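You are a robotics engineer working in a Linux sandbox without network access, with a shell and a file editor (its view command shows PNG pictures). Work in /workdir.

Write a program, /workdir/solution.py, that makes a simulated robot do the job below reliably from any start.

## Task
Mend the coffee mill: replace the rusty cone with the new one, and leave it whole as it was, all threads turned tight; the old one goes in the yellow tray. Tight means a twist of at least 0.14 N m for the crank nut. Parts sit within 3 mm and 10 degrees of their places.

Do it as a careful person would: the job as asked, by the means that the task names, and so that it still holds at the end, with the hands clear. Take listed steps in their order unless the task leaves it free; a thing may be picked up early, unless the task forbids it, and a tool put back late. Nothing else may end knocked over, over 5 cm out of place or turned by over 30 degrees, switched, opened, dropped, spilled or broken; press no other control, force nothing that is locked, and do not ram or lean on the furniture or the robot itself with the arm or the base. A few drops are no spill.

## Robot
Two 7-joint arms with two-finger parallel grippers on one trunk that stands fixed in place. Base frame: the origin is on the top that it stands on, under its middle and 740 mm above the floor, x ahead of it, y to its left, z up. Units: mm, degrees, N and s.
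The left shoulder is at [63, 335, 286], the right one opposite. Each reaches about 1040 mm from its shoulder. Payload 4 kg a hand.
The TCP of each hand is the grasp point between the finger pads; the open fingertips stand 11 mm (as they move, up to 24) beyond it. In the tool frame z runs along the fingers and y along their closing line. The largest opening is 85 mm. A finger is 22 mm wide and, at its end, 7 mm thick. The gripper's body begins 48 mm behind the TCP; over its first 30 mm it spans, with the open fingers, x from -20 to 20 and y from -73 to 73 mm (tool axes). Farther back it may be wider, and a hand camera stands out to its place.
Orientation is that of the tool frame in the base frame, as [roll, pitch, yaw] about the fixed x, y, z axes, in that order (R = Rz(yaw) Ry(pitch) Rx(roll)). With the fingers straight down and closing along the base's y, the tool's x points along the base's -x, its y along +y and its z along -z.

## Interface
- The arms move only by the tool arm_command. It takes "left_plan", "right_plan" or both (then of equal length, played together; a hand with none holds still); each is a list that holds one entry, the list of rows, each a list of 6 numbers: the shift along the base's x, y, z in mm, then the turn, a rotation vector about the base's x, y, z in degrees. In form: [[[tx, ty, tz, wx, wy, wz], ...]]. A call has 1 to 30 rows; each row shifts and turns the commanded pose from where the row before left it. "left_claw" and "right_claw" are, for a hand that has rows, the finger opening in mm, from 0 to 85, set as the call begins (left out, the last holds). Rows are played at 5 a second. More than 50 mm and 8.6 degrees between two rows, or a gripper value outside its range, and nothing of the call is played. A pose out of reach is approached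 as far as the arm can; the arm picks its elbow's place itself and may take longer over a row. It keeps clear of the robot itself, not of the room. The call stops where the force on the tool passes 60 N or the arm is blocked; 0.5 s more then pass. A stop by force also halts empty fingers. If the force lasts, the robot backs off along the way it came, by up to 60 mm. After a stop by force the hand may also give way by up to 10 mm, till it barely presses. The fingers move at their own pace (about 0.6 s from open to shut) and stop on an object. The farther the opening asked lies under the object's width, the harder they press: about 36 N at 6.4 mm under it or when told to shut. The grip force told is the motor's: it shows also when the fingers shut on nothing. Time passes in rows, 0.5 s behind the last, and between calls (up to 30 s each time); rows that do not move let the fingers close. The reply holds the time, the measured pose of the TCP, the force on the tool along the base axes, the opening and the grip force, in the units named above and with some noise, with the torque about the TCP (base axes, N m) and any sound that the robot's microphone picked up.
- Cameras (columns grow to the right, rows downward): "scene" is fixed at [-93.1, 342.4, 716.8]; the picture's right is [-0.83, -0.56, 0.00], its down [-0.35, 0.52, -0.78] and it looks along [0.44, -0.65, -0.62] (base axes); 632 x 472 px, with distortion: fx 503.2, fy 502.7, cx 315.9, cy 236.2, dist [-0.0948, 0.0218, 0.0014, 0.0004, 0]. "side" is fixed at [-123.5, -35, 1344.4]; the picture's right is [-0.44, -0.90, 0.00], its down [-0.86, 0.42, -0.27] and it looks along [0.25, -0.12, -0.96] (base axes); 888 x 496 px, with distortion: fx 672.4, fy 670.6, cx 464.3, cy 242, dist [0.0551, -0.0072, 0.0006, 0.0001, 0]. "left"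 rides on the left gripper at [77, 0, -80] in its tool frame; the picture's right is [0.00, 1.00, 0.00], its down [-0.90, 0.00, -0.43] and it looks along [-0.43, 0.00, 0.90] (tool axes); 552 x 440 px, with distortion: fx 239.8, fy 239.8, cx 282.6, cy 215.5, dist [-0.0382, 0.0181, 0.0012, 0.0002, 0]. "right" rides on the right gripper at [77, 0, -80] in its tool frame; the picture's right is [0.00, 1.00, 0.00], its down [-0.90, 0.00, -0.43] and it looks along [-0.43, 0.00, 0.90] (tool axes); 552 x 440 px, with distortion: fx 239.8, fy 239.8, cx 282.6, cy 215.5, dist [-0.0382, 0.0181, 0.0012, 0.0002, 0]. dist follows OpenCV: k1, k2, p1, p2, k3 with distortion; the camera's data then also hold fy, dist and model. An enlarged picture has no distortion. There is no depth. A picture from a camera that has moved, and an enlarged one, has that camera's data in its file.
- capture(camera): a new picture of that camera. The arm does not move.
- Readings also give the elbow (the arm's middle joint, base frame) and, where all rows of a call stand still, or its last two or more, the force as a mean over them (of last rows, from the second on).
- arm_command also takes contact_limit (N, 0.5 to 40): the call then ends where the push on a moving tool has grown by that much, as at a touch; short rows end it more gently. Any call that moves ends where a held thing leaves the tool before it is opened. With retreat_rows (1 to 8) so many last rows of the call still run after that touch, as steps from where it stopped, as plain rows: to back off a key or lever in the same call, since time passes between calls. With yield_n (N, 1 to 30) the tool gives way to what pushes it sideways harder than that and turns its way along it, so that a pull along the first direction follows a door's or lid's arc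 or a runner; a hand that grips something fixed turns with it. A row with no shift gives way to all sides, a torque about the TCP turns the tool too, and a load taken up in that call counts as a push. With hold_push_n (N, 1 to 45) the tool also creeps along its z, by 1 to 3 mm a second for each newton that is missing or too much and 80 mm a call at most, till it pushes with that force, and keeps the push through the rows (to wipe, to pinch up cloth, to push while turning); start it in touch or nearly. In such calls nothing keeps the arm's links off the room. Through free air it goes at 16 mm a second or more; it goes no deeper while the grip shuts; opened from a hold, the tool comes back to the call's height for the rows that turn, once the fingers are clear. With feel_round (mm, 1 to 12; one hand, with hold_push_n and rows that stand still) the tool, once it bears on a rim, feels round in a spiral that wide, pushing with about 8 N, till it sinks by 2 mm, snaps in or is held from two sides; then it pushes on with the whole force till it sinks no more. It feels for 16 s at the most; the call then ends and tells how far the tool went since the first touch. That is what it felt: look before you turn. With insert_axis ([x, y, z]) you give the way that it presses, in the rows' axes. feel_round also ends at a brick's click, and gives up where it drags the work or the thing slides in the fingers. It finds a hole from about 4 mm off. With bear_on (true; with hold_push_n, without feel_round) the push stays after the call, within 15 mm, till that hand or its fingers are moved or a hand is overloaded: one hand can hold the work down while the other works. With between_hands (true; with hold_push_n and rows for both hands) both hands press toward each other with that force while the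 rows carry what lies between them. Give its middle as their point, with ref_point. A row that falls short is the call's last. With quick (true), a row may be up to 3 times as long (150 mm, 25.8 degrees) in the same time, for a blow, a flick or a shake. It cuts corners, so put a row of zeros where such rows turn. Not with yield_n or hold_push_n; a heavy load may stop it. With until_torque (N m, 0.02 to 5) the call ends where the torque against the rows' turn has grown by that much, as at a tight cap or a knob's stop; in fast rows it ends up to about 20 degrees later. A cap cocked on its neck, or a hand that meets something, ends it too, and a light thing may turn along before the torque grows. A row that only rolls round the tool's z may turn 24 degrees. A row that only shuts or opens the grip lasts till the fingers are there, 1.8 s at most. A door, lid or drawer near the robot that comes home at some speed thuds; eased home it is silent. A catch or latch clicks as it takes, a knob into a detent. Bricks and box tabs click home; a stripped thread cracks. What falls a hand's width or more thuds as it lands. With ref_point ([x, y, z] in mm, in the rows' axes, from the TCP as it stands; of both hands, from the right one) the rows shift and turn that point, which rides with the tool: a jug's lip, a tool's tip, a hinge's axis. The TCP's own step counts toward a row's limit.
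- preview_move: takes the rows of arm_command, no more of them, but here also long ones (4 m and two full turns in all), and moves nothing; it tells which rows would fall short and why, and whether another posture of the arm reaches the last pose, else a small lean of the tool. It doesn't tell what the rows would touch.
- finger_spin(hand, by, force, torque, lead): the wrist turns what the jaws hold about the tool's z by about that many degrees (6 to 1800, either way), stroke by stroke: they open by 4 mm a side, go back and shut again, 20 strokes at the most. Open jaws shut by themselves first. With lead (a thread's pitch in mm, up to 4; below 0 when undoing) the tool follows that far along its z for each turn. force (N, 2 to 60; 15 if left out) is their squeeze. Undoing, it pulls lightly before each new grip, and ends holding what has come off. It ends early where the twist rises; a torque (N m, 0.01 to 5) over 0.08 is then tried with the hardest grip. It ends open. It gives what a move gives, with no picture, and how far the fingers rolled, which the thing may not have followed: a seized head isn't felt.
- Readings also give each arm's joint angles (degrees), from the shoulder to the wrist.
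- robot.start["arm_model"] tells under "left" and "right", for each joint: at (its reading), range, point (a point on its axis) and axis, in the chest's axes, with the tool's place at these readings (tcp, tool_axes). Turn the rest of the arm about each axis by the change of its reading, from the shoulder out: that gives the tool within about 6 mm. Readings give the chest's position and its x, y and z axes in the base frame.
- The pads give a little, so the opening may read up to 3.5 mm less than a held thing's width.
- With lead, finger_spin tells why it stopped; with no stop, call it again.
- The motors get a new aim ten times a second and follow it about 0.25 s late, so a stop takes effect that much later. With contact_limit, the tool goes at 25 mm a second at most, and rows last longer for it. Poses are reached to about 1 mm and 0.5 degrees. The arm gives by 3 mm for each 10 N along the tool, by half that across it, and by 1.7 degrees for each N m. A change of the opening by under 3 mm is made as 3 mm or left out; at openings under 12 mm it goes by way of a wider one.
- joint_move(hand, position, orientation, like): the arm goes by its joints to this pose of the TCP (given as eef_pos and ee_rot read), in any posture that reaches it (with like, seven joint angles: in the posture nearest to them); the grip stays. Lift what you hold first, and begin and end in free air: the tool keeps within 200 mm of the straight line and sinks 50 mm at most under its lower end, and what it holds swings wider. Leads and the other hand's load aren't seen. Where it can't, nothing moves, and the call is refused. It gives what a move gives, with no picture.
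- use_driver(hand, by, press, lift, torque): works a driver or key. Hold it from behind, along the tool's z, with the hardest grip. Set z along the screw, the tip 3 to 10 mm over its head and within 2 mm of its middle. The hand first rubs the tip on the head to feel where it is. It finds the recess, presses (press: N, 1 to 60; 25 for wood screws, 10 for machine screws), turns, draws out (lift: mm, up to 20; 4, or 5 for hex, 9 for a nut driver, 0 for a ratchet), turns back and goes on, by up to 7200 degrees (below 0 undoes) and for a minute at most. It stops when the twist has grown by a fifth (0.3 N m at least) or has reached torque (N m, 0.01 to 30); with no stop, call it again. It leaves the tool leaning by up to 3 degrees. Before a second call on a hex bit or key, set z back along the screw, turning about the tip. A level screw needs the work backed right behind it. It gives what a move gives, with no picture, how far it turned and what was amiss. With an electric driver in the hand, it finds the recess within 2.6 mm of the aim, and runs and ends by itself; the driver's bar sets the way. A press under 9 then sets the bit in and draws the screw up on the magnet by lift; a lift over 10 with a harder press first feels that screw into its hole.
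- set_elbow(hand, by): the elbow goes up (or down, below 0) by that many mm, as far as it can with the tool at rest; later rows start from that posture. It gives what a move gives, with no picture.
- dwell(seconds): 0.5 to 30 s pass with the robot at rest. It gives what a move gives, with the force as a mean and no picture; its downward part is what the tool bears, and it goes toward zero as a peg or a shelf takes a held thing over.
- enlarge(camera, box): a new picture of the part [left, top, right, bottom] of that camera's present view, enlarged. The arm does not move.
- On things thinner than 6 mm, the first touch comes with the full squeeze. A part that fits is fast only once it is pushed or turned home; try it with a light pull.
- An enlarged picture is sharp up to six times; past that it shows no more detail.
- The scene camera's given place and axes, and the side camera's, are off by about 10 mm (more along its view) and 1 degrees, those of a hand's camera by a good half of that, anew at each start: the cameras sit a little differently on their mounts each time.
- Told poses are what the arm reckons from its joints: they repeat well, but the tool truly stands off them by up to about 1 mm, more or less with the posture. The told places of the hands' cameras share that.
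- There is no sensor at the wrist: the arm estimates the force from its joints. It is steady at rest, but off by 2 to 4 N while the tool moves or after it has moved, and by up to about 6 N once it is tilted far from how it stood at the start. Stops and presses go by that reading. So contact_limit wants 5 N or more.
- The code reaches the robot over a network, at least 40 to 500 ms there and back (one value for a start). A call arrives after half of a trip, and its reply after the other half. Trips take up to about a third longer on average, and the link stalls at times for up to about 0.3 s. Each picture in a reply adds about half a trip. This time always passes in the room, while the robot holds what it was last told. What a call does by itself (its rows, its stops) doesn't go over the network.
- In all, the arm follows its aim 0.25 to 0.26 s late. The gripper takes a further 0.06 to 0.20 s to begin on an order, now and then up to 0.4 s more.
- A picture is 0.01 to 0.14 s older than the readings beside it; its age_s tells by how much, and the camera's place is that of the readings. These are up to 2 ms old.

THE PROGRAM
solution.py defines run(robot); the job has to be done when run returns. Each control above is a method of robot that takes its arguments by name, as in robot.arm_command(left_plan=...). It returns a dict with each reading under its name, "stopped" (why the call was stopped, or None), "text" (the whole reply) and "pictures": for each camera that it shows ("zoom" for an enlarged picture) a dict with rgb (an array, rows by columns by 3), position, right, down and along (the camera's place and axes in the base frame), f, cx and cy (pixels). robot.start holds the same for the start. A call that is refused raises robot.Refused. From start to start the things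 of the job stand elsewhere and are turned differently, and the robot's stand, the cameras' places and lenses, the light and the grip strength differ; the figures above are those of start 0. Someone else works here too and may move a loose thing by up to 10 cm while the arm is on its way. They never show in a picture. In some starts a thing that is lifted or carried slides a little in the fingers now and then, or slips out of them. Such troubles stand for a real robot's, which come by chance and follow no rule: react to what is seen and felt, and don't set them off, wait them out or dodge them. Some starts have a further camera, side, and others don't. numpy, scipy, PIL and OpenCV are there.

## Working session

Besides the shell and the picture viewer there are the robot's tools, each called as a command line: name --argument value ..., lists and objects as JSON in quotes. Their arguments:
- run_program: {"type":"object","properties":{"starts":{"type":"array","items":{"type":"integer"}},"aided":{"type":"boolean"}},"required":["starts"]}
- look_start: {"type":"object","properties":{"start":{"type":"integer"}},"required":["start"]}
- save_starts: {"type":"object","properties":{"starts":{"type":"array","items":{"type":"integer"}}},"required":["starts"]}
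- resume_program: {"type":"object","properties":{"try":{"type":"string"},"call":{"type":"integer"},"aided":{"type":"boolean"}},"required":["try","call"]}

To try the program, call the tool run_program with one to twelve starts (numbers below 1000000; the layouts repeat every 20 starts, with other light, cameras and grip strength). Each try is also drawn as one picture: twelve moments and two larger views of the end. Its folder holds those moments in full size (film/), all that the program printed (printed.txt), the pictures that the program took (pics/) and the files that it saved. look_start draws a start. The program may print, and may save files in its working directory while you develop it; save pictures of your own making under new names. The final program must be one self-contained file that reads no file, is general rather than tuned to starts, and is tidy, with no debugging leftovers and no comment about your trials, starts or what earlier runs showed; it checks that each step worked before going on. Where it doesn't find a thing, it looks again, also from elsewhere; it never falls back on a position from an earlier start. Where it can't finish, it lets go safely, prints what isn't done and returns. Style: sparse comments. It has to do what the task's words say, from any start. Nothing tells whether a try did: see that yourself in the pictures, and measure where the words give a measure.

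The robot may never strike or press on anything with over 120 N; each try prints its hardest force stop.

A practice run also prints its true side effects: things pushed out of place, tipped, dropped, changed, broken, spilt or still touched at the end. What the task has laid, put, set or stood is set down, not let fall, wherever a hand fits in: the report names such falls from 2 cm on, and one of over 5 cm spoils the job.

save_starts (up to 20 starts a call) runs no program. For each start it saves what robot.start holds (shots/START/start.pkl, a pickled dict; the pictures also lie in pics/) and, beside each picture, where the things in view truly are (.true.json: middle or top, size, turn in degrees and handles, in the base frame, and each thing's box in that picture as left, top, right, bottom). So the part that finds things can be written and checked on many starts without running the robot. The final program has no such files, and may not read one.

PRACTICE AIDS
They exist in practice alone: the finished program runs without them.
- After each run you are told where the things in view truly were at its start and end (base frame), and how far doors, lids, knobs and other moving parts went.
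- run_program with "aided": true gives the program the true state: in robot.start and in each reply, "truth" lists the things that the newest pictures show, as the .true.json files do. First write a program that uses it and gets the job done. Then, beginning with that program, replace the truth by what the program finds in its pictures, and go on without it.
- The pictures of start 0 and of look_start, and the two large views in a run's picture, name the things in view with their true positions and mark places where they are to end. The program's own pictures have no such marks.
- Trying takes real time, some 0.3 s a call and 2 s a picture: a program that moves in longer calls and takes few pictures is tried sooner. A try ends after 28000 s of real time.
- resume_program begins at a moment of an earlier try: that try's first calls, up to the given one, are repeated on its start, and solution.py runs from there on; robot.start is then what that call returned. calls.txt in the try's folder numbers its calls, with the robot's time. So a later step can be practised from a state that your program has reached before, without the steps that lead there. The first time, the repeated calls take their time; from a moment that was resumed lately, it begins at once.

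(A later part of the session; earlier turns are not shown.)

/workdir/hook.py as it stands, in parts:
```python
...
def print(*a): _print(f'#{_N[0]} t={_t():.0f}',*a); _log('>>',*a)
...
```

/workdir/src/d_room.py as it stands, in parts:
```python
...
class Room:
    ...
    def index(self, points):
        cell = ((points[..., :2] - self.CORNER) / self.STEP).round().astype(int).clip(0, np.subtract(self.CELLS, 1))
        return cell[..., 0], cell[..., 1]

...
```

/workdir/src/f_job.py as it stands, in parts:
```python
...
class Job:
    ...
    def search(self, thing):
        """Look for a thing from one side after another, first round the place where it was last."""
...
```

```bash
cd /workdir; for s in 5 0 8 9; do echo "=== $s"; grep -B9 -A4 "slipped out" runs/015_start$s/trace.txt | cut -c1-420; done
```

```text
=== 5
#223 t=309    arm_command left {'left_plan': 1} [181.6, -24.4, 162.2] [179.6, 0.1, -72.1] F [-1.1, -1.0, 0.8] M 0.03 w 32.6 el [97.1, 193.0, 681.9] q7 6.0  []
#224 t=311    arm_command left {'left_plan': 2} [181.3, -24.0, 120.3] [179.7, 0.0, -71.7] F [0.3, -0.2, -1.0] M 0.14 w 32.6 el [101.0, 163.0, 670.1] q7 7.8  []
#225 t=312 examine mill q=0.57 col=0.75 (180.9,-23.9,-0.3 y-86.8 l0.0) from (181.5,-24.1,-0.6 y-86.8 l0.0) TRUE [181.0, -24.0, 63.0] y-87.0 t0
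#226 t=312    arm_command left {'left_plan': 1} [180.9, -24.6, 119.9] [179.7, -0.1, -71.7] F [0.3, 0.1, -0.2] M 0.11 w 32.6 el [101.0, 161.8, 670.0] q7 7.6  []
#227 t=313    arm_command left {'left_plan': 7, 'contact_limit': 10} [181.3, -23.9, 92.2] [179.7, -0.1, -71.6] F [-0.1, -0.1, -0.3] M 0.17 w 32.6 el [109.1, 142.0, 659.0] q7 8.5  []
#228 t=315    arm_command left {'left_plan': 1} [181.4, -24.3, 92.5] [179.7, -0.1, -71.7] F [-0.2, -0.1, -0.4] M 0.17 w 32.6 el [108.0, 142.1, 659.0] q7 8.5  []
#229 t=316    arm_command left {'left_plan': 1, 'left_claw': 0.0} [181.3, -24.3, 92.6] [179.7, -0.2, -71.7] F [-0.5, 0.3, -0.1] M 0.18 w 16.6 el [108.0, 142.1, 659.0] q7 8.5  []
#230 t=317    arm_command left {'left_plan': 21, 'contact_limit': 12} [181.2, -24.0, 176.7] [179.7, -0.2, -71.7] F [0.5, 0.6, -1.8] M -0.21 w 16.6 el [92.0, 202.9, 686.0] q7 5.3  []
#231 t=322    arm_command left {'left_plan': 2} [181.3, -24.1, 201.7] [179.7, -0.1, -71.7] F [-0.5, -0.3, 0.0] M -0.2 w 0.0 el [89.1, 218.0, 689.9] q7 4.6 stopped in row 2 (left hand): the held thing left the tool; the commanded pose is now the measured one []
#231 t=323 >> Trouble: the rusty cone slipped out of the fingers.
#231 t=323 >> Looking for the rusty cone.
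#233 t=323    arm_command left {'left_plan': 5, 'left_claw': 85.0} [181.2, -39.3, 276.4] [-179.9, -15.1, -89.9] F [0.8, -0.3, -0.7] M -0.06 w 85.1 el [73.2, 306.9, 705.9] q7 27.2  []
#239 t=325 examine rusty cone q=0.07 col=0.17 (49.2,-142.0,-0.0 y9.6 l0.0) from (48.6,-138.8,0.0 y0.0 l0.0) TRUE [181.0, -24.0, 67.0] y-87.0 t0
#240 t=325 examine rusty cone q=0.00 col=0.25 (232.7,-68.3,0.0 y25.0 l0.0) from (234.8,-69.7,0.0 y0.0 l0.0) TRUE [181.0, -24.0, 67.0] y-87.0 t0
=== 0
#259 t=390    arm_command left {'left_plan': 2} [333.3, 43.8, 68.9] [-179.8, 20.1, -94.4] F [-1.0, -1.9, 0.1] M -0.07 w 32.0 el [237.9, 117.8, 602.9] q7 23.4  []
#260 t=391 examine rusty cone q=0.67 col=0.95 (334.4,58.1,0.7 y-49.2 l0.0) from (334.2,58.7,0.8 y-49.3 l0.0) TRUE [335.0, 60.0, 17.0] y-89.0 t0
#261 t=391    arm_command left {'left_plan': 1} [333.1, 43.7, 69.1] [-179.8, 20.1, -94.4] F [-1.1, -1.9, -0.2] M -0.07 w 32.0 el [237.9, 117.8, 602.9] q7 23.4  []
#262 t=393    arm_command left {'left_plan': 7, 'contact_limit': 10} [333.9, 53.1, 42.1] [-179.8, 20.1, -94.4] F [-0.7, -1.5, 0.0] M 0.1 w 32.0 el [247.0, 109.0, 590.8] q7 22.3  []
#263 t=395    arm_command left {'left_plan': 1} [333.9, 52.9, 42.3] [-179.8, 20.1, -94.4] F [-0.7, -1.6, -0.1] M 0.09 w 32.0 el [247.0, 109.0, 590.8] q7 22.3  []
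#264 t=396    arm_command left {'left_plan': 1, 'left_claw': 0.0} [333.9, 52.9, 42.2] [-179.8, 20.1, -94.4] F [-0.9, -1.6, 0.0] M 0.1 w 18.2 el [247.0, 109.0, 590.8] q7 22.3  []
#265 t=397    arm_command left {'left_plan': 2} [334.1, 51.8, 67.0] [-179.8, 20.1, -94.4] F [-0.2, -0.6, -1.8] M -0.15 w 18.2 el [239.1, 121.0, 603.8] q7 23.4  []
#265 t=399 plan rusty cone tray left tilt 20 tray (246.7,-406.6,3.9 y102.9 l0.0)
#267 t=399    arm_command left {'left_plan': 30} [333.8, 52.2, 221.9] [-179.7, 19.9, -94.4] F [0.0, -1.6, -0.7] M -0.15 w 0.0 el [191.2, 191.0, 660.9] q7 30.5 stopped in row 6 (left hand): the held thing left the tool; the commanded pose is now the measured one []
#267 t=401 >> Trouble: the rusty cone slipped out of the fingers.
#267 t=401 >> Looking for the rusty cone.
#269 t=401    arm_command left {'left_plan': 10, 'left_claw': 85.0} [342.5, 44.2, 276.0] [180.0, -14.8, -60.1] F [-0.5, -1.7, -0.9] M -0.17 w 85.1 el [95.8, 311.0, 705.1] q7 20.6  []
#275 t=404 examine rusty cone q=0.67 col=0.95 (313.0,52.0,-0.1 y8.7 l0.0) from (313.2,51.5,0.0 y0.0 l0.0) TRUE [314.0, 52.0, 17.0] y-30.0 t0
#275 t=404 plan rusty cone tray left tilt 20 tray (246.7,-406.6,3.9 y147.9 l0.0)
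=== 8
#141 t=229    arm_command left {'left_plan': 1, 'left_claw': 38.0} [157.8, -55.2, 145.8] [-179.9, 0.0, -75.3] F [2.4, 0.8, 0.0] M 0.08 w 37.8 el [149.7, 177.0, 667.1] q7 -11.2  []
#142 t=230    arm_command left {'left_plan': 5} [158.3, -56.1, 146.7] [-179.9, -0.3, -170.5] F [2.3, 1.9, -1.1] M 0.12 w 37.8 el [367.9, 169.9, 524.1] q7 38.4  []
#143 t=233    arm_command left {'left_plan': 1} [158.1, -55.7, 146.5] [-180.0, -0.2, -170.3] F [2.3, 1.9, -0.9] M 0.14 w 37.8 el [367.1, 170.1, 524.8] q7 38.3  []
#144 t=234    arm_command left {'left_plan': 1} [158.2, -54.5, 145.6] [-180.0, -0.2, -170.3] F [2.5, 1.7, -1.0] M 0.07 w 37.8 el [368.2, 169.9, 524.9] q7 38.2  []
#145 t=235    arm_command left {'left_plan': 1, 'left_claw': 0.0} [158.1, -54.4, 145.6] [180.0, -0.2, -170.8] F [2.8, 1.9, -1.4] M 0.12 w 26.2 el [368.0, 169.9, 524.0] q7 38.6  []
#146 t=236    arm_command left {'left_plan': 10} [157.9, -54.6, 146.5] [-179.8, 0.0, 19.4] F [0.0, 1.9, -1.4] M 0.0 w 25.0 el [-18.9, 122.8, 644.0] q7 -63.4  []
#147 t=239    arm_command left {'left_plan': 5} [157.9, -54.9, 150.5] [-179.8, 0.1, 19.5] F [-0.1, 1.5, -1.9] M -0.19 w 25.0 el [-18.9, 125.8, 646.0] q7 -63.9  []
#148 t=241    arm_command left {'left_plan': 3, 'contact_limit': 12} [157.9, -54.7, 159.1] [-179.9, 0.1, 19.5] F [-0.1, 1.4, -2.1] M -0.07 w 25.0 el [-18.3, 131.9, 649.0] q7 -64.9  []
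#149 t=242    arm_command left {'left_plan': 2} [158.5, -54.3, 184.0] [-179.9, 0.1, 19.5] F [0.3, 2.3, 0.6] M -0.1 w 0.0 el [-17.1, 148.1, 657.0] q7 -67.3 stopped in row 2 (left hand): the held thing left the tool; the commanded pose is now the measured one []
#149 t=243 >> Trouble: the crank nut slipped out of the fingers.
#149 t=243 >> Looking for the crank nut.
#151 t=243    arm_command left {'left_plan': 17, 'left_claw': 85.0} [166.8, -67.6, 276.6] [-180.0, -14.9, -60.0] F [3.8, 0.5, 0.1] M -0.08 w 84.8 el [41.1, 276.1, 703.0] q7 -13.1  []
#157 t=248 examine crank nut q=0.13 col=0.90 (279.7,-246.4,-0.0 y0.1 l0.0) from (281.7,-248.1,0.0 y0.0 l0.0) TRUE [158.0, -54.0, 131.0] y-77.0 t0
#158 t=248 examine crank nut q=0.00 col=0.50 (133.5,-23.8,0.0 y0.0 l0.0) from (137.7,-19.6,0.0 y0.0 l0.0) TRUE [158.0, -54.0, 131.0] y-77.0 t0
=== 9
#223 t=289    arm_command left {'left_plan': 2} [169.1, -50.3, 119.3] [-179.8, 0.2, -97.8] F [-0.4, 0.0, 1.4] M -0.02 w 32.9 el [76.0, 139.8, 660.9] q7 35.2  []
#224 t=290    arm_command left {'left_plan': 1} [169.1, -50.3, 120.9] [-179.8, 0.1, -97.8] F [-1.1, -0.7, 0.6] M -0.05 w 32.9 el [76.1, 140.9, 662.0] q7 35.1  []
#225 t=290    arm_command left {'left_plan': 1} [168.9, -50.4, 119.5] [-179.8, 0.1, -97.8] F [-0.4, -0.4, 1.2] M -0.08 w 32.9 el [76.0, 140.0, 661.0] q7 35.2  []
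#226 t=291 examine mill q=0.60 col=0.75 (169.0,-51.0,-0.7 y-112.8 l0.0) from (169.0,-50.6,-0.9 y-112.9 l0.0) TRUE [169.0, -51.0, 63.0] y-113.0 t0
#227 t=291    arm_command left {'left_plan': 1} [169.6, -51.1, 119.9] [-179.8, 0.1, -97.8] F [-1.2, 0.2, 0.8] M -0.05 w 32.9 el [76.0, 140.0, 661.0] q7 35.2  []
#228 t=292    arm_command left {'left_plan': 7, 'contact_limit': 10} [169.2, -51.0, 91.9] [-179.8, 0.1, -97.8] F [-3.1, -1.0, 1.3] M -0.04 w 32.9 el [81.9, 120.0, 650.1] q7 36.3  []
#229 t=294    arm_command left {'left_plan': 1} [169.1, -51.0, 92.2] [-179.8, 0.1, -97.8] F [-3.2, -1.0, 1.5] M -0.04 w 32.9 el [82.0, 121.2, 650.0] q7 36.3  []
#230 t=295    arm_command left {'left_plan': 1, 'left_claw': 0.0} [169.1, -51.0, 92.2] [-179.8, 0.0, -97.8] F [-2.8, -1.1, 1.3] M -0.05 w 17.1 el [82.0, 121.2, 650.0] q7 36.3  []
#231 t=296    arm_command left {'left_plan': 21, 'contact_limit': 12} [169.0, -50.8, 132.6] [-179.8, 0.0, -98.0] F [-2.4, -0.2, -2.1] M -0.22 w 7.1 el [76.9, 150.0, 666.0] q7 34.0 stopped in row 13 (left hand): the force on the tool changed by as much as was asked; the commanded pose now lies on the row's line, as far along as the tool got []
#231 t=299 >> Trouble: the rusty cone slipped out of the fingers.
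#231 t=299 >> Looking for the rusty cone.
#233 t=299    arm_command left {'left_plan': 5, 'left_claw': 85.0} [169.7, -66.2, 276.4] [179.8, -14.9, -89.7] F [-3.0, 0.7, -2.7] M 0.23 w 85.2 el [69.0, 281.8, 704.1] q7 25.5  []
#239 t=301 examine rusty cone q=0.03 col=0.50 (340.8,50.1,0.0 y24.5 l0.0) from (345.7,45.2,0.0 y0.0 l0.0) TRUE [169.0, -50.0, 67.0] y-118.0 t0
#240 t=301 examine rusty cone q=0.00 col=0.25 (194.2,-113.3,-0.0 y20.1 l0.0) from (197.9,-118.0,0.0 y0.0 l0.0) TRUE [169.0, -50.0, 67.0] y-118.0 t0
```

```bash
cd /workdir; grep -h " hold " runs/015_*/trace.txt | cut -c1-170 | awk '{print}' | head -120
```

```text
#178 t=275 hold crank nut q=0.70 shift [0.62 0.   1.19] turn [0.1 0.9 0. ] (314.0,-120.0,33.1 y-160.1 l1.0) TRUE [314.0, -119.0, 42.0] y-143.0 t0
#201 t=310 hold crank q=0.64 shift [-0.99 -0.06 -0.39] turn [-0.   6.5  0.3] (133.8,-98.9,35.0 y79.9 l6.3) TRUE [141.0, -58.0, 51.0] y80.0 t6
#225 t=344 hold bridge bar q=0.63 shift [ 0.   -0.12 -0.2 ] turn [-0.1 -0.1  0. ] (273.5,-59.6,35.1 y20.0 l0.2) TRUE [273.0, -60.0, 44.0] y20.0 t0
#249 t=378 hold rusty cone q=0.50 shift [-0.77  0.04  0.98] turn [-0.1  0.9  0.1] (333.6,61.7,33.5 y-79.9 l0.7) TRUE [334.0, 61.0, 51.0] y-90.0 t0
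#293 t=433 hold rusty cone q=0.49 shift [-0.27 -0.02  0.14] turn [ 0.   1.1 -0.2] (242.9,-406.2,38.4 y147.6 l1.3) TRUE [243.0, -406.0, 55.0] y111.0 t0
#315 t=466 hold new cone q=0.51 shift [-0.91  0.    0.41] turn [ 0.1  0.7 -0.1] (213.9,-218.9,135.9 y16.6 l0.7) TRUE [213.0, -219.0, 153.0] y25.0 t0
#339 t=504 hold bridge bar q=0.59 shift [ 0.41 -0.01 -0.14] turn [ 0.2 -0.2 -0. ] (213.6,-220.6,136.0 y-63.1 l0.1) TRUE [213.0, -220.0, 145.0] y-63.0 t0
#360 t=536 hold crank q=0.54 shift [ 0.92 -0.08 -1.48] turn [-0.   5.9  0.2] (214.9,-218.5,138.5 y-153.2 l5.9) TRUE [177.0, -238.0, 154.0] y-153.0 t5
#369 t=545 hold crank q=0.53 shift [-0.01 -0.03  0.01] turn [ 0. -0.  0.] (213.5,-218.2,136.1 y-153.3 l0.4) TRUE [177.0, -236.0, 156.0] y-153.0 t1
#389 t=572 hold crank nut q=0.69 shift [-0.03  0.17 -0.04] turn [ 0.4  0.8 -0. ] (214.1,-219.0,136.5 y-108.5 l1.1) TRUE [213.0, -219.0, 146.0] y-91.0 t2
#164 t=222 hold crank nut q=0.71 shift [ 0.3   0.03 -0.76] turn [0.1 0.2 0. ] (327.8,68.3,35.8 y160.1 l0.3) TRUE [328.0, 68.0, 45.0] y-22.0 t1
#187 t=247 hold crank q=0.58 shift [-0.89 -0.1  -0.13] turn [ 0.   6.9 -0.3] (326.7,-12.5,33.9 y-99.7 l7.0) TRUE [319.0, -53.0, 50.0] y-100.0 t7
#211 t=273 hold bridge bar q=0.63 shift [-0.19 -0.03  0.07] turn [ 0.1 -0.  -0.1] (366.3,168.7,35.2 y-60.0 l0.1) TRUE [366.0, 168.0, 44.0] y-60.0 t0
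#233 t=301 hold rusty cone q=0.52 shift [-1.13 -0.02  0.91] turn [-0.2  0.7  0.2] (226.2,227.8,32.9 y-40.3 l0.5) TRUE [226.0, 228.0, 50.0] y-49.0 t0
#255 t=330 hold rusty cone q=0.55 shift [ 2.35  0.01 -2.74] turn [-0.2  1.3 -0. ] (265.4,-211.4,39.3 y85.4 l1.2) TRUE [264.0, -215.0, 55.0] y48.0 t0
#276 t=351 hold new cone q=0.70 shift [-0.65  0.02  0.15] turn [-0.1  1.8 -0.4] (187.6,28.7,137.2 y40.7 l1.7) TRUE [187.0, 28.0, 153.0] y-119.0 t0
#298 t=379 hold bridge bar q=0.60 shift [ 0.01 -0.02 -0.46] turn [ 0.1  0.  -0.1] (187.1,28.9,136.9 y-80.0 l0.1) TRUE [187.0, 28.0, 146.0] y-80.0 t0
#320 t=404 hold crank q=0.58 shift [ 0.6  -0.05 -0.98] turn [-0.   1.5  0.6] (188.4,28.5,137.2 y-170.8 l1.4) TRUE [148.0, 22.0, 155.0] y-171.0 t2
#341 t=425 hold crank nut q=0.69 shift [-0.17 -0.11  0.3 ] turn [-0.2  0.7 -0. ] (187.4,28.0,136.7 y175.4 l1.0) TRUE [187.0, 28.0, 146.0] y-8.0 t1
#164 t=255 hold crank nut q=0.70 shift [-0.56  0.1  -1.12] turn [0.  0.7 0. ] (311.3,38.7,35.5 y120.0 l0.5) TRUE [311.0, 39.0, 46.0] y132.0 t0
#187 t=287 hold crank q=0.64 shift [-1.47 -0.01  0.51] turn [-0.   6.2  0.1] (90.1,-161.8,33.6 y159.7 l6.0) TRUE [52.0, -147.0, 51.0] y160.0 t6
#211 t=322 hold bridge bar q=0.63 shift [ 0.1  -0.01 -0.07] turn [ 0.2  0.  -0. ] (271.5,97.5,34.8 y-159.8 l0.2) TRUE [272.0, 97.0, 44.0] y-160.0 t0
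#233 t=355 hold rusty cone q=0.50 shift [-1.23  0.03  0.76] turn [0.  0.9 0.1] (194.0,-234.3,37.7 y-33.1 l0.8) TRUE [194.0, -235.0, 55.0] y-42.0 t0
#256 t=391 hold new cone q=0.57 shift [ 0.05  0.03 -0.11] turn [-0.1  1.5 -0. ] (330.6,-42.4,33.8 y-79.6 l1.3) TRUE [331.0, -42.0, 51.0] y162.0 t0
#277 t=415 hold new cone q=0.69 shift [-0.81  0.03  0.47] turn [-0.1  1.6 -0. ] (190.9,-61.8,136.3 y-20.2 l1.7) TRUE [191.0, -61.0, 153.0] y-140.0 t0
#299 t=449 hold bridge bar q=0.61 shift [-0.09 -0.01  0.09] turn [ 0.2 -0.1 -0.1] (192.2,-61.3,136.6 y-100.4 l0.2) TRUE [192.0, -61.0, 146.0] y-100.0 t0
#325 t=482 hold crank q=0.58 shift [ 0.12 -0.08 -0.3 ] turn [ 0.   1.5 -0.1] (192.1,-62.1,137.6 y170.1 l1.5) TRUE [152.0, -55.0, 156.0] y170.0 t2
#346 t=514 hold crank nut q=0.69 shift [-0.16 -0.07 -0.16] turn [-0.1  0.7  0. ] (190.7,-62.4,137.1 y4.1 l0.8) TRUE [190.0, -62.0, 147.0] y16.0 t0
#159 t=227 hold crank nut q=0.71 shift [-0.07  0.04 -1.13] turn [-0.   0.1  0. ] (321.1,-103.2,34.7 y120.2 l0.2) TRUE [321.0, -103.0, 45.0] y-156.0 t0
#182 t=254 hold crank q=0.69 shift [-0.29 -0.09 -1.02] turn [-0.   6.7  0.2] (342.0,-24.1,36.3 y99.9 l6.5) TRUE [335.0, 17.0, 52.0] y100.0 t6
#206 t=282 hold bridge bar q=0.63 shift [-0.07 -0.14 -0.09] turn [ 0.1 -0.2 -0. ] (162.0,-2.7,34.0 y-120.2 l0.4) TRUE [162.0, -2.0, 43.0] y-120.0 t0
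#228 t=309 hold rusty cone q=0.71 shift [-0.13 -0.    0.62] turn [0.  1.8 0.2] (61.4,-143.6,34.1 y-160.1 l1.7) TRUE [62.0, -143.0, 51.0] y-160.0 t0
#156 t=216 hold crank nut q=0.68 shift [ 0.17  0.05 -0.94] turn [ 0.1  0.1 -0. ] (219.5,186.9,34.5 y160.1 l0.2) TRUE [220.0, 187.0, 45.0] y-16.0 t0
#179 t=245 hold crank q=0.68 shift [ 0.89 -0.14 -1.47] turn [ 0.1 -6.8 -0.1] (159.2,206.4,36.0 y60.4 l6.8) TRUE [180.0, 242.0, 51.0] y61.0 t6
#203 t=271 hold bridge bar q=0.59 shift [-0.22 -0.13  0.2 ] turn [-0.3 -0.1  0.1] (320.2,67.1,34.2 y-99.9 l0.4) TRUE [321.0, 67.0, 44.0] y-100.0 t0
#225 t=297 hold rusty cone q=0.54 shift [-0.07  0.04  0.11] turn [-0.1 -1.3  0.3] (99.3,167.3,33.9 y-160.4 l1.4) TRUE [100.0, 167.0, 51.0] y-166.0 t0
#247 t=320 hold rusty cone q=0.55 shift [ 0.07  0.02 -0.33] turn [-0.   1.5 -0.1] (193.4,-121.4,39.1 y-105.6 l1.3) TRUE [192.0, -123.0, 55.0] y-146.0 t0
#269 t=347 hold new cone q=0.68 shift [-0.87  0.05  0.78] turn [-0.1  1.8 -0.5] (179.6,46.4,136.1 y-37.5 l1.7) TRUE [179.0, 46.0, 153.0] y-37.0 t0
#290 t=372 hold bridge bar q=0.54 shift [ 0.03 -0.16  1.06] turn [-0.2  0.1  0.1] (180.0,46.8,135.3 y-118.0 l0.2) TRUE [180.0, 46.0, 145.0] y-118.0 t0
#312 t=397 hold crank q=0.62 shift [-0.09 -0.03  0.2 ] turn [-0.  -2.9  0.2] (181.1,47.9,136.0 y151.0 l3.0) TRUE [146.0, 67.0, 154.0] y151.0 t2
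#334 t=421 hold crank nut q=0.63 shift [-0.31 -0.04  0.22] turn [-0.1  0.8 -0. ] (180.7,46.9,136.6 y-178.5 l0.7) TRUE [181.0, 46.0, 147.0] y4.0 t1
#177 t=288 hold crank nut q=0.71 shift [ 0.21  0.05 -0.7 ] turn [-0.2  0.3  0. ] (373.3,-117.9,35.9 y-79.9 l0.5) TRUE [373.0, -118.0, 46.0] y1.0 t0
#202 t=329 hold crank q=0.72 shift [ 0.71 -0.07 -1.47] turn [ 0.4 -7.4  0.4] (193.1,-257.4,35.5 y-20.9 l7.3) TRUE [231.0, -272.0, 51.0] y-21.0 t6
#167 t=241 hold crank nut q=0.67 shift [ 0.51  0.07 -0.62] turn [ 0.   0.3 -0. ] (222.9,164.7,35.1 y-120.1 l0.3) TRUE [223.0, 164.0, 45.0] y-103.0 t0
#189 t=270 hold crank q=0.69 shift [ 0.12  0.02 -2.09] turn [ 0.   5.5 -0.2] (383.4,-175.5,37.2 y140.5 l5.9) TRUE [351.0, -149.0, 52.0] y140.0 t7
#216 t=308 hold bridge bar q=0.69 shift [ 0.2  -0.04 -0.47] turn [-0.1  0.1  0. ] (203.3,245.0,34.6 y-160.2 l0.2) TRUE [203.0, 245.0, 44.0] y-160.0 t0
#238 t=338 hold rusty cone q=0.47 shift [-1.33  0.02  0.67] turn [-0.2 -0.4  0.3] (438.1,-77.5,38.4 y-146.1 l0.4) TRUE [438.0, -78.0, 56.0] y-155.0 t0
#259 t=366 hold new cone q=0.66 shift [-0.07  0.04  0.22] turn [ 0.   1.7 -0.4] (262.9,25.3,135.8 y96.8 l1.5) TRUE [263.0, 24.0, 153.0] y17.0 t0
#280 t=398 hold bridge bar q=0.59 shift [ 0.11 -0.16  0.53] turn [-0.1 -0.3 -0.1] (262.9,25.0,135.7 y-63.3 l0.2) TRUE [263.0, 25.0, 146.0] y-63.0 t0
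#303 t=431 hold crank q=0.69 shift [ 0.25 -0.09 -0.39] turn [-0.   1.1  0. ] (263.3,26.1,136.6 y-153.9 l0.9) TRUE [227.0, 8.0, 156.0] y-154.0 t2
#323 t=454 hold crank nut q=0.71 shift [ 0.05  0.04 -0.23] turn [-0.   0.7 -0. ] (263.2,24.8,136.5 y-138.3 l0.6) TRUE [262.0, 24.0, 146.0] y-117.0 t0
#158 t=248 hold crank nut q=0.68 shift [-0.29  0.09 -1.98] turn [0.1 0.  0. ] (334.4,-83.7,36.0 y160.2 l0.3) TRUE [335.0, -83.0, 46.0] y171.0 t1
#184 t=283 hold crank q=0.72 shift [ 0.04  0.01 -1.47] turn [-0.   5.7  0.2] (353.4,-5.1,36.3 y80.0 l6.0) TRUE [361.0, 37.0, 51.0] y80.0 t7
#206 t=312 hold bridge bar q=0.64 shift [-0.2  -0.01  0.16] turn [-0.  -0.4 -0.2] (294.1,115.3,34.2 y-119.6 l0.4) TRUE [294.0, 116.0, 44.0] y-120.0 t0
#228 t=343 hold rusty cone q=0.55 shift [-0.82  0.03  0.72] turn [-0.1  0.7  0.1] (227.8,-208.3,39.5 y-44.0 l0.7) TRUE [229.0, -208.0, 56.0] y-51.0 t0
#252 t=374 hold new cone q=0.71 shift [-0.45  0.03 -0.01] turn [-0.1  1.9 -0.3] (194.5,-64.7,136.1 y100.9 l1.6) TRUE [194.0, -64.0, 153.0] y-179.0 t0
#275 t=407 hold bridge bar q=0.62 shift [-0.11  0.04  0.03] turn [ 0.2 -0.   0.1] (195.4,-63.5,137.2 y-99.9 l0.1) TRUE [196.0, -64.0, 147.0] y-100.0 t0
#296 t=436 hold crank q=0.62 shift [-0.29 -0.06 -0.38] turn [0.  0.8 0.3] (194.2,-64.6,137.2 y170.6 l0.6) TRUE [155.0, -58.0, 156.0] y171.0 t2
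#319 t=468 hold crank nut q=0.65 shift [ 0.37  0.18 -0.22] turn [ 0.3  0.8 -0.1] (194.7,-64.2,137.5 y-144.6 l1.0) TRUE [195.0, -63.0, 146.0] y-130.0 t2
#169 t=241 hold crank nut q=0.70 shift [-0.71  0.   -0.97] turn [-0.1  1.   0. ] (321.4,36.2,35.7 y120.1 l1.0) TRUE [322.0, 36.0, 46.0] y-50.0 t1
#192 t=271 hold crank q=0.56 shift [-3.97 -0.09  2.5 ] turn [-0.   6.4  0.3] (118.9,-162.5,32.9 y159.3 l6.6) TRUE [83.0, -148.0, 51.0] y160.0 t9
#214 t=299 hold bridge bar q=0.56 shift [-0.51  0.05  0.36] turn [ 0.3 -0.5 -0.1] (301.3,-103.9,34.7 y-119.9 l0.7) TRUE [301.0, -104.0, 45.0] y-120.0 t0
#161 t=255 hold crank nut q=0.72 shift [ 0.06  0.03 -4.04] turn [ 0.1  0.5 -0. ] (297.1,-158.4,38.9 y160.1 l0.5) TRUE [297.0, -158.0, 49.0] y-174.0 t0
#184 t=287 hold crank q=0.73 shift [ 0.11 -0.14 -1.63] turn [-0.   5.9  0.2] (338.6,0.9,35.8 y140.2 l6.4) TRUE [306.0, 28.0, 52.0] y140.0 t7
#206 t=319 hold bridge bar q=0.62 shift [-0.58  0.04  0.35] turn [ 0.2 -0.1 -0.2] (277.5,-238.3,33.4 y-160.1 l0.3) TRUE [278.0, -239.0, 44.0] y-160.0 t0
#228 t=351 hold rusty cone q=0.69 shift [-0.47  0.05  0.56] turn [-0.4  1.9  0.5] (197.2,22.0,33.8 y-120.7 l1.7) TRUE [198.0, 22.0, 52.0] y-121.0 t0
#252 t=384 hold rusty cone q=0.61 shift [-0.52  0.06  0.46] turn [-0.4  2.1 -0.2] (218.1,-372.5,37.3 y62.6 l2.1) TRUE [217.0, -374.0, 55.0] y23.0 t0
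#274 t=415 hold new cone q=0.52 shift [-0.03  0.03  0.57] turn [ 0.2 -1.3 -0.3] (157.5,-117.9,136.3 y-41.0 l1.3) TRUE [158.0, -118.0, 153.0] y86.0 t0
#294 t=445 hold bridge bar q=0.60 shift [-0.17 -0.    0.59] turn [0.2 0.  0. ] (157.6,-118.2,136.2 y-121.5 l0.2) TRUE [158.0, -118.0, 146.0] y-122.0 t0
#316 t=476 hold crank q=0.57 shift [ 0.19 -0.09 -0.29] turn [-0.   0.8  0.2] (157.7,-118.2,137.2 y148.5 l0.7) TRUE [124.0, -97.0, 157.0] y149.0 t2
#338 t=505 hold crank nut q=0.68 shift [-0.22  0.12 -0.01] turn [0.2 0.4 0. ] (156.9,-117.3,136.4 y-166.6 l0.2) TRUE [157.0, -117.0, 147.0] y-140.0 t1
#164 t=221 hold crank nut q=0.66 shift [-0.59  0.1  -1.48] turn [-0.   0.3 -0. ] (308.6,-110.3,36.5 y120.2 l0.1) TRUE [309.0, -111.0, 48.0] y141.0 t0
#188 t=249 hold crank q=0.69 shift [-0.73 -0.01 -0.85] turn [-0.1  5.3  0.1] (328.8,-30.8,35.0 y79.8 l5.2) TRUE [336.0, 10.0, 52.0] y80.0 t6
#213 t=277 hold bridge bar q=0.64 shift [-0.15 -0.16 -0.42] turn [0.  0.2 0. ] (368.8,128.6,35.0 y-40.3 l0.4) TRUE [368.0, 129.0, 44.0] y-40.0 t0
```

```bash
cd /workdir; echo == 2; grep -A16 "Done: take off the crank" runs/015_start2/trace.txt | cut -c1-300; echo == 11;  grep -A34 "Done: take off the bridge" runs/015_start11/trace.txt | cut -c1-330 | grep -v "'left_plan': 1}" | tail -22;  grep -E "^#2(3[6-9]|4[0-6]) " runs/015_start11/trace.txt | cut -c1-400
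```

```text
== 2
#207 t=336 >> Done: take off the crank.
#207 t=336 plan bridge bar aside left tilt 0 aside (393.0,-177.3,0.0 y20.0 l0.0)
#209 t=336    arm_command left {'left_plan': 10, 'left_claw': 33.0} [133.5, -117.1, 177.7] [-179.9, 0.0, 1.5] F [-0.5, 0.3, 1.4] M 0.07 w 33.1 el [-27.1, 109.9, 634.1] q7 -55.0  []
#210 t=340    set_elbow left {'by': 200} [133.6, -117.2, 177.4] [-179.9, -0.1, 1.5] F [1.0, 0.0, 0.8] M 0.14 w 33.1 el [58.1, 135.1, 658.9] q7 -73.5  ['left hand out of reach, approached as far as the arm can: row 1']
#211 t=342 examine mill q=0.60 col=0.72 (133.4,-117.5,-0.6 y1.3 l0.0) from (133.0,-117.3,-0.4 y1.3 l0.0) TRUE [133.0, -117.0, 63.0] y-89.0 t0
#211 t=342 plan bridge bar aside left tilt 0 aside (393.4,-177.5,0.0 y20.0 l0.0)
#212 t=342    arm_command left {'left_plan': 1} [133.4, -117.2, 178.2] [-179.9, 0.0, 1.0] F [1.0, 0.0, 1.3] M 0.11 w 33.1 el [58.1, 135.1, 658.9] q7 -73.1  []
#213 t=344    arm_command left {'left_plan': 2} [133.5, -117.2, 136.2] [-179.8, 0.0, 1.1] F [-0.7, -1.6, 1.6] M 0.13 w 33.1 el [60.9, 113.0, 645.9] q7 -72.1  []
#214 t=346 examine mill q=0.58 col=0.70 (133.2,-117.2,-0.4 y1.5 l0.0) from (133.4,-117.5,-0.6 y1.3 l0.0) TRUE [133.0, -117.0, 63.0] y-89.0 t0
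#215 t=346    arm_command left {'left_plan': 1} [133.6, -117.2, 136.3] [-179.9, 0.0, 1.5] F [-1.1, -1.7, 1.4] M 0.11 w 33.1 el [59.9, 112.8, 645.7] q7 -72.5  []
#216 t=347    arm_command left {'left_plan': 7, 'contact_limit': 10} [133.2, -117.5, 121.1] [-179.9, 0.0, 1.5] F [-0.2, -0.2, 2.9] M 0.0 w 33.1 el [60.9, 103.9, 641.0] q7 -72.1 stopped in row 6 (left hand): the force on the tool changed by as much as was asked; the commanded pose now lies on the row
#217 t=350    arm_command left {'left_plan': 3} [133.2, -117.0, 178.7] [-180.0, -0.1, 1.5] F [0.0, -0.6, -0.5] M -0.16 w 33.1 el [59.0, 136.1, 659.0] q7 -73.9  []
#217 t=351 >> Trouble: the fingers met something on the way to the bridge bar.
#217 t=351 plan bridge bar aside left tilt 0 aside (393.2,-177.2,0.0 y20.0 l0.0)
#219 t=351    arm_command left {'left_plan': 1, 'left_claw': 33.0} [133.4, -117.0, 178.2] [-179.9, 0.0, 1.5] F [-0.1, -0.5, -0.6] M -0.15 w 33.1 el [60.1, 135.8, 659.1] q7 -73.9  []
#220 t=352 examine mill q=0.59 col=0.72 (133.2,-117.3,-0.5 y1.3 l0.0) from (133.2,-117.2,-0.4 y1.5 l0.0) TRUE [133.0, -117.0, 63.0] y-89.0 t0
#220 t=352 plan bridge bar aside left tilt 0 aside (393.2,-177.3,0.0 y20.0 l0.0)
== 11
#217 t=294 examine mill q=0.59 col=0.75 (201.4,-183.5,0.1 y-128.6 l0.0) from (201.7,-183.9,-0.3 y-128.8 l0.0) TRUE [201.0, -183.0, 63.0] y-129.0 t0
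#219 t=295    arm_command left {'left_plan': 7, 'contact_limit': 10} [200.8, -183.6, 92.6] [-179.9, 0.3, -113.5] F [-0.2, -0.5, 1.0] M -0.09 w 32.8 el [73.1, 35.8, 587.0] q7 54.6  []
#221 t=298    arm_command left {'left_plan': 1, 'left_claw': 0.0} [200.8, -183.6, 92.7] [-179.9, 0.2, -113.6] F [-0.3, -0.7, 1.7] M -0.09 w 17.1 el [73.1, 35.8, 587.0] q7 54.7  []
#222 t=299    arm_command left {'left_plan': 21, 'contact_limit': 12} [201.1, -183.1, 174.6] [-179.9, 0.2, -113.6] F [-1.4, 0.9, -0.6] M -0.25 w 17.1 el [68.9, 69.1, 616.0] q7 52.2  []
#223 t=304    arm_command left {'left_plan': 2} [200.7, -183.4, 199.8] [-179.9, 0.2, -113.6] F [-0.3, -0.3, 0.2] M -0.18 w 17.1 el [65.0, 76.8, 621.9] q7 52.1  []
#223 t=305 plan rusty cone tray left tilt 0 aside (61.4,-143.5,0.0 y-160.0 l0.0)
#225 t=305    arm_command left {'left_plan': 9} [61.4, -143.6, 111.8] [179.7, 0.4, -144.9] F [-1.0, -1.3, -0.4] M -0.17 w 17.1 el [18.0, 88.0, 627.1] q7 66.7  []
#227 t=307    arm_command left {'left_plan': 2} [61.7, -143.4, 77.3] [180.0, 0.3, -144.9] F [-0.1, -0.3, 1.4] M -0.13 w 17.1 el [19.0, 69.0, 614.0] q7 67.3  []
#228 t=309 hold rusty cone q=0.71 shift [-0.13 -0.    0.62] turn [0.  1.8 0.2] (61.4,-143.6,34.1 y-160.1 l1.7) TRUE [62.0, -143.0, 51.0] y-160.0 t0
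#230 t=310    arm_command left {'left_plan': 9, 'contact_limit': 6} [61.0, -144.8, 43.1] [-180.0, 2.1, -144.8] F [-0.9, -0.1, 2.9] M -0.12 w 16.8 el [8.0, 46.9, 593.0] q7 66.9 stopped in row 9 (left hand): the force on the tool changed by as much as was asked; the commanded pose now lies on the row's line, as far along as the to
#231 t=312    arm_command left {'left_plan': 1, 'left_claw': 32.0} [60.8, -144.1, 42.7] [-180.0, 2.1, -144.8] F [-1.5, -0.1, 1.5] M -0.14 w 31.9 el [8.0, 46.9, 593.0] q7 66.8  []
#232 t=314    arm_command left {'left_plan': 3} [59.5, -145.4, 112.7] [180.0, 2.0, -144.8] F [0.5, 0.1, 1.6] M -0.16 w 31.9 el [12.1, 86.0, 625.0] q7 64.0  []
#233 t=315 examine rusty cone q=0.72 col=0.86 (61.5,-144.2,0.1 y-127.4 l0.0) from (61.4,-143.5,0.0 y-160.0 l0.0) TRUE [62.0, -144.0, 17.0] y-167.0 t0
#233 t=315 plan rusty cone tray left tilt 20 tray (194.3,-399.4,4.1 y68.3 l0.0)
#235 t=315    arm_command left {'left_plan': 11, 'left_claw': 32.0} [33.7, -155.5, 107.4] [179.7, 20.0, -157.4] F [-0.5, -0.1, 1.3] M -0.04 w 31.9 el [-6.0, 46.1, 589.0] q7 46.4  []
#236 t=319 examine rusty cone q=0.69 col=0.95 (60.6,-144.7,0.3 y-127.1 l0.0) from (61.5,-144.2,0.1 y-127.4 l0.0) TRUE [62.0, -144.0, 17.0] y-167.0 t0
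#236 t=319 plan rusty cone tray left tilt 20 tray (194.3,-399.4,4.1 y68.3 l0.0)
#238 t=320    arm_command left {'left_plan': 2} [46.4, -150.5, 68.9] [179.8, 19.9, -156.9] F [-0.3, 0.6, 4.2] M -0.16 w 31.9 el [-4.0, 31.0, 575.1] q7 45.2  []
#239 t=321 examine rusty cone q=0.67 col=0.95 (60.2,-145.0,0.6 y-126.7 l0.0) from (60.6,-144.7,0.3 y-127.1 l0.0) TRUE [62.0, -144.0, 17.0] y-167.0 t0
#241 t=322    arm_command left {'left_plan': 7, 'contact_limit': 10} [55.6, -147.6, 42.0] [179.7, 19.9, -156.9] F [-1.0, 0.1, 2.1] M -0.03 w 31.9 el [-1.9, 19.9, 563.9] q7 44.7  []
#243 t=325    arm_command left {'left_plan': 1, 'left_claw': 0.0} [55.3, -147.8, 42.8] [179.7, 19.9, -156.9] F [-1.1, 0.4, 2.1] M -0.01 w 17.7 el [-1.9, 19.9, 563.9] q7 44.7  []
#244 t=326    arm_command left {'left_plan': 2} [55.0, -146.9, 66.9] [179.7, 19.9, -156.9] F [-0.5, 1.7, 1.0] M -0.18 w 17.7 el [2.0, 31.9, 577.0] q7 45.4  []
#236 t=319 examine rusty cone q=0.69 col=0.95 (60.6,-144.7,0.3 y-127.1 l0.0) from (61.5,-144.2,0.1 y-127.4 l0.0) TRUE [62.0, -144.0, 17.0] y-167.0 t0
#236 t=319 plan rusty cone tray left tilt 20 tray (194.3,-399.4,4.1 y68.3 l0.0)
#237 t=319    arm_command left {'left_plan': 1} [32.8, -156.3, 108.2] [179.7, 19.9, -157.1] F [-0.5, -0.5, 0.7] M -0.08 w 31.9 el [-6.0, 46.1, 589.0] q7 46.3  []
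#238 t=320    arm_command left {'left_plan': 2} [46.4, -150.5, 68.9] [179.8, 19.9, -156.9] F [-0.3, 0.6, 4.2] M -0.16 w 31.9 el [-4.0, 31.0, 575.1] q7 45.2  []
#239 t=321 examine rusty cone q=0.67 col=0.95 (60.2,-145.0,0.6 y-126.7 l0.0) from (60.6,-144.7,0.3 y-127.1 l0.0) TRUE [62.0, -144.0, 17.0] y-167.0 t0
#240 t=321    arm_command left {'left_plan': 1} [46.4, -150.5, 68.8] [179.8, 19.9, -156.9] F [-0.3, 0.7, 4.0] M -0.15 w 31.9 el [-4.0, 31.0, 575.1] q7 45.3  []
#241 t=322    arm_command left {'left_plan': 7, 'contact_limit': 10} [55.6, -147.6, 42.0] [179.7, 19.9, -156.9] F [-1.0, 0.1, 2.1] M -0.03 w 31.9 el [-1.9, 19.9, 563.9] q7 44.7  []
#242 t=324    arm_command left {'left_plan': 1} [55.2, -147.8, 42.8] [179.8, 19.9, -156.9] F [-1.1, 0.1, 2.1] M -0.03 w 31.9 el [-1.9, 19.9, 563.9] q7 44.7  []
#243 t=325    arm_command left {'left_plan': 1, 'left_claw': 0.0} [55.3, -147.8, 42.8] [179.7, 19.9, -156.9] F [-1.1, 0.4, 2.1] M -0.01 w 17.7 el [-1.9, 19.9, 563.9] q7 44.7  []
#244 t=326    arm_command left {'left_plan': 2} [55.0, -146.9, 66.9] [179.7, 19.9, -156.9] F [-0.5, 1.7, 1.0] M -0.18 w 17.7 el [2.0, 31.9, 577.0] q7 45.4  []
#244 t=328 plan rusty cone tray left tilt 20 tray (194.3,-399.4,4.1 y68.3 l0.0)
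#245 t=328   preview left hand would fall short: row 13, 14, 15, 16, 17, 18, 19 (row 13: joint 6 at its end (1 is at the shoulder); short by 6.0 mm and 2.0 degrees; another posture of the arm reaches the last pose)
#245 t=328 >> Trouble: the left arm has no clear way.
#245 t=328 plan rusty cone tray left tilt 20 tray (194.3,-399.4,4.1 y68.3 l0.0)
#246 t=328   preview left hand would fall short: row 13, 14, 15, 16, 17, 18, 19 (row 13: joint 6 at its end (1 is at the shoulder); short by 6.0 mm and 2.0 degrees; another posture of the arm reaches the last pose)
#246 t=328 >> Trouble: the left arm has no clear way.
#246 t=328 plan rusty cone tray left tilt 20 tray (194.3,-399.4,4.1 y68.3 l0.0)
```

```bash
cd /workdir; for s in 0 12 4; do echo == $s; grep -A400 "Done: put the nut on" runs/015_start$s/trace.txt | python -c "
import sys,re
o=''
for l in sys.stdin:
    m=re.search(r'\] \[\S+, \S+, (\S+)\] F .* M (\S+) w (\S+)',l)
    if 'finger_spin' in l: o+='\nSPIN '+l[l.index('q7'):][:150].strip()+'\n'
    elif ' nut ' in l: o+='\n'+l.strip()+'\n'
    elif 'until_torque' in l: o+=' [stroke %s M%s]'%(re.search('row \d+',l).group(0) if 'stopped' in l else 'ok',m.group(2))
    elif \"_plan': 4}\" in l or \"_plan': 3}\" in l: o+=' %s:%s'%(m.group(1),m.group(2))
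print(o)"; done
```

```text
== 0

#393 t=579 >> Done: put the nut on.

#399 t=586 nut 121.49 TRUE [214.0, -219.0, 131.0] y-91.0 t0
 [stroke ok M-0.14] [stroke ok M-0.01] [stroke ok M0.03] [stroke row 7 M-0.05]
#429 t=634 nut 119.22 TRUE [214.0, -219.0, 129.0] y-27.0 t0

SPIN q7 152.5  ['fingers rolled: 720.0', 'strokes: 5']

#438 t=698 nut 118.79 TRUE [214.0, -219.0, 127.0] y-27.0 t0
 -44.1:-0.1 -45.1:-0.11 -46.0:-0.08 -47.0:-0.11 -48.0:-0.1 -49.0:-0.12 -49.9:-0.07 -50.9:-0.08 -51.9:-0.01 -53.2:-0.01 -54.2:-0.01 -55.1:0.02 -56.1:0.01 -57.1:0.01 -58.0:-0.03 -59.0:-0.08 -60.3:-0.08 -61.2:-0.09 -62.2:-0.06 -63.1:-0.02 -64.1:-0.04 -65.3:-0.02 -66.1:-0.01 -67.1:-0.04 -68.1:-0.09
#466 t=741 >> The nut stands at 118.8 mm and bears 0.01 N m.

SPIN q7 146.3  ['fingers rolled: 720.0', 'strokes: 5']

#477 t=807 nut 115.57 TRUE [214.0, -219.0, 125.0] y-45.0 t0
 -44.3:-0.08 -45.3:-0.05 -46.2:-0.06 -47.2:-0.06 -48.2:-0.01 -49.1:-0.07 -50.1:-0.06 -51.3:-0.03 -52.3:-0.07 -53.2:-0.12 -54.2:-0.06 -55.2:-0.04 -56.1:-0.04 -57.1:0.01 -58.4:0.0 -59.3:-0.05 -60.3:-0.06 -61.3:-0.08 -62.2:-0.12 -63.2:-0.06 -64.2:-0.03 -65.1:0.04 -66.0:0.01 -67.2:0.05 -68.1:0.05
#505 t=850 >> The nut stands at 115.6 mm and bears 0.13 N m.

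SPIN q7 1.0 the twist at the wrist rose to the torque asked for ['fingers rolled: 11.0', 'strokes: 2', 'stopped: the twist at the wrist rose to the torque

#515 t=870 nut 115.32 TRUE [214.0, -219.0, 125.0] y-92.0 t0
 -44.2:-0.03 -44.8:0.21 -45.9:0.24 -47.0:0.21 -48.1:0.14 -48.8:0.19 -50.0:0.2 -51.0:0.21 -52.3:0.14 -53.0:0.21 -54.2:0.14 -55.0:0.18 -56.1:0.14 -57.3:0.15 -58.2:0.07 -59.4:0.09 -60.4:0.04 -61.4:0.06 -62.5:-0.03 -63.3:0.01 -64.5:0.0 -65.6:-0.06 -66.8:-0.07 -67.3:0.05 -68.2:0.13
#543 t=913 >> The nut stands at 115.3 mm and bears 0.16 N m.

SPIN q7 -11.7 the twist at the wrist rose to the torque asked for ['fingers rolled: 2.0', 'strokes: 2', 'stopped: the twist at the wrist rose to the torque

#551 t=932 nut 114.0 TRUE [214.0, -219.0, 125.0] y-91.0 t0
 -44.4:-0.07 -45.0:0.12 -46.1:0.14 -47.2:0.16 -47.8:0.12 -48.9:0.14 -50.1:0.12 -51.3:0.12 -52.0:0.08 -53.5:0.05 -54.3:0.02 -55.2:0.03 -56.3:0.01 -57.2:-0.01 -58.5:-0.02 -59.5:-0.01 -60.5:-0.01 -61.5:0.0 -62.6:-0.02 -63.5:-0.02 -64.6:-0.08 -65.8:-0.09 -66.5:-0.03 -67.4:0.05 -68.2:0.13
#579 t=978 >> The nut stands at 114.0 mm and bears 0.20 N m.
 -68.4:-0.16
== 12

#338 t=426 >> Done: put the nut on.

#345 t=431 nut 120.16 TRUE [180.0, 47.0, 131.0] y4.0 t0
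 [stroke ok M-0.04] [stroke ok M-0.06] [stroke ok M-0.16] [stroke ok M0.08] [stroke ok M-0.02] [stroke ok M-0.1]
#388 t=497 nut 117.94 TRUE [180.0, 47.0, 128.0] y-1.0 t0
 [stroke ok M-0.08] [stroke ok M-0.11] [stroke ok M0.05] [stroke ok M-0.09] [stroke ok M-0.05]
#426 t=558 nut 115.05 TRUE [180.0, 47.0, 125.0] y178.0 t0

SPIN q7 -116.1 the twist at the wrist rose to the torque asked for ['fingers rolled: 178.0', 'strokes: 3', 'stopped: the twist at the wrist rose to the tor

#434 t=587 nut 115.24 TRUE [180.0, 47.0, 125.0] y9.0 t0
 102.2:0.02 102.0:0.27 100.9:0.14 99.7:0.25 98.6:0.21 97.6:0.28 97.0:0.22 95.9:0.11 94.8:0.13 93.7:0.26 92.7:0.16 91.7:0.11 90.6:0.18 89.9:0.11 88.7:0.15 87.5:0.07 86.6:0.09 85.5:0.11 84.5:-0.02 83.7:-0.03 82.4:0.0 81.4:0.0 80.5:-0.06 79.5:-0.1 78.6:-0.31
#462 t=627 >> The nut stands at 115.2 mm and bears -0.33 N m.

SPIN q7 -3.1 the twist at the wrist rose to the torque asked for ['fingers rolled: 2.0', 'strokes: 2', 'stopped: the twist at the wrist rose to the torque

#470 t=644 nut 114.53 TRUE [180.0, 47.0, 125.0] y4.0 t0
 102.1:-0.06 101.5:0.12 100.8:0.16 99.8:0.12 98.9:0.16 97.9:0.24
#479 t=656 >> The nut stands at 114.5 mm and bears 0.30 N m.
 97.4:-0.09
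== 4

#323 t=474 >> Done: put the nut on.

#329 t=479 nut 121.55 TRUE [194.0, -64.0, 131.0] y-128.0 t0
 [stroke ok M0.06] [stroke row 2 M-0.02] -70.9:-0.05
#349 t=507 nut 121.13 TRUE [194.0, -64.0, 130.0] y35.0 t0

SPIN q7 138.4  ['fingers rolled: 720.0', 'strokes: 5']

#360 t=574 nut 118.93 TRUE [194.0, -64.0, 128.0] y42.0 t0
 -41.4:-0.02 -42.3:0.05 -43.3:-0.07 -44.2:0.0 -45.2:-0.13 -46.2:-0.09 -47.4:0.1 -48.2:0.16 -49.2:0.07 -50.2:-0.07 -51.1:-0.03 -52.1:-0.08 -53.1:-0.13 -54.4:-0.17 -55.3:-0.12 -56.1:-0.18 -57.1:0.03 -58.4:-0.05 -59.3:0.03 -60.3:0.0 -61.3:-0.07 -62.2:-0.04 -63.2:-0.12 -64.2:-0.09 -65.2:-0.1
#388 t=617 >> The nut stands at 118.9 mm and bears -0.08 N m.

SPIN q7 132.0  ['fingers rolled: 720.0', 'strokes: 5']

#398 t=682 nut 116.08 TRUE [194.0, -64.0, 126.0] y17.0 t0
 -41.5:0.03 -42.0:0.05 -43.0:0.01 -44.1:0.08 -45.1:0.1 -46.1:0.07 -47.2:0.04 -48.2:-0.01 -49.2:0.08 -50.2:0.1 -51.2:0.0 -52.2:0.1 -53.2:0.07 -54.2:0.08 -55.2:-0.1 -56.1:-0.13 -57.1:-0.3 -58.1:-0.19 -59.1:-0.08 -60.1:-0.01 -61.0:-0.02 -62.1:-0.21 -63.1:-0.07 -64.1:-0.13 -65.0:0.0
#426 t=727 >> The nut stands at 116.1 mm and bears -0.03 N m.

SPIN q7 49.3 the twist at the wrist rose to the torque asked for ['fingers rolled: 478.0', 'strokes: 5', 'stopped: the twist at the wrist rose to the torqu

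#434 t=781 nut 115.5 TRUE [194.0, -64.0, 125.0] y-124.0 t0
 -41.2:-0.01 -41.6:0.18 -43.1:-0.05 -44.0:-0.12 -44.9:0.03 -45.8:0.08 -46.8:0.06 -47.8:0.03 -48.8:-0.11 -50.1:0.07 -51.3:-0.14 -52.0:-0.12 -53.2:-0.13 -54.0:0.21 -54.7:0.08 -55.5:0.08 -56.7:0.06 -57.7:0.14 -58.7:0.15 -59.7:0.19 -60.4:0.25 -61.5:0.28
#459 t=820 >> The nut stands at 115.5 mm and bears 0.29 N m.
 -62.0:-0.31<string>:8: SyntaxWarning: invalid escape sequence '\d'
<string>:8: SyntaxWarning: invalid escape sequence '\d'
<string>:8: SyntaxWarning: invalid escape sequence '\d'
```

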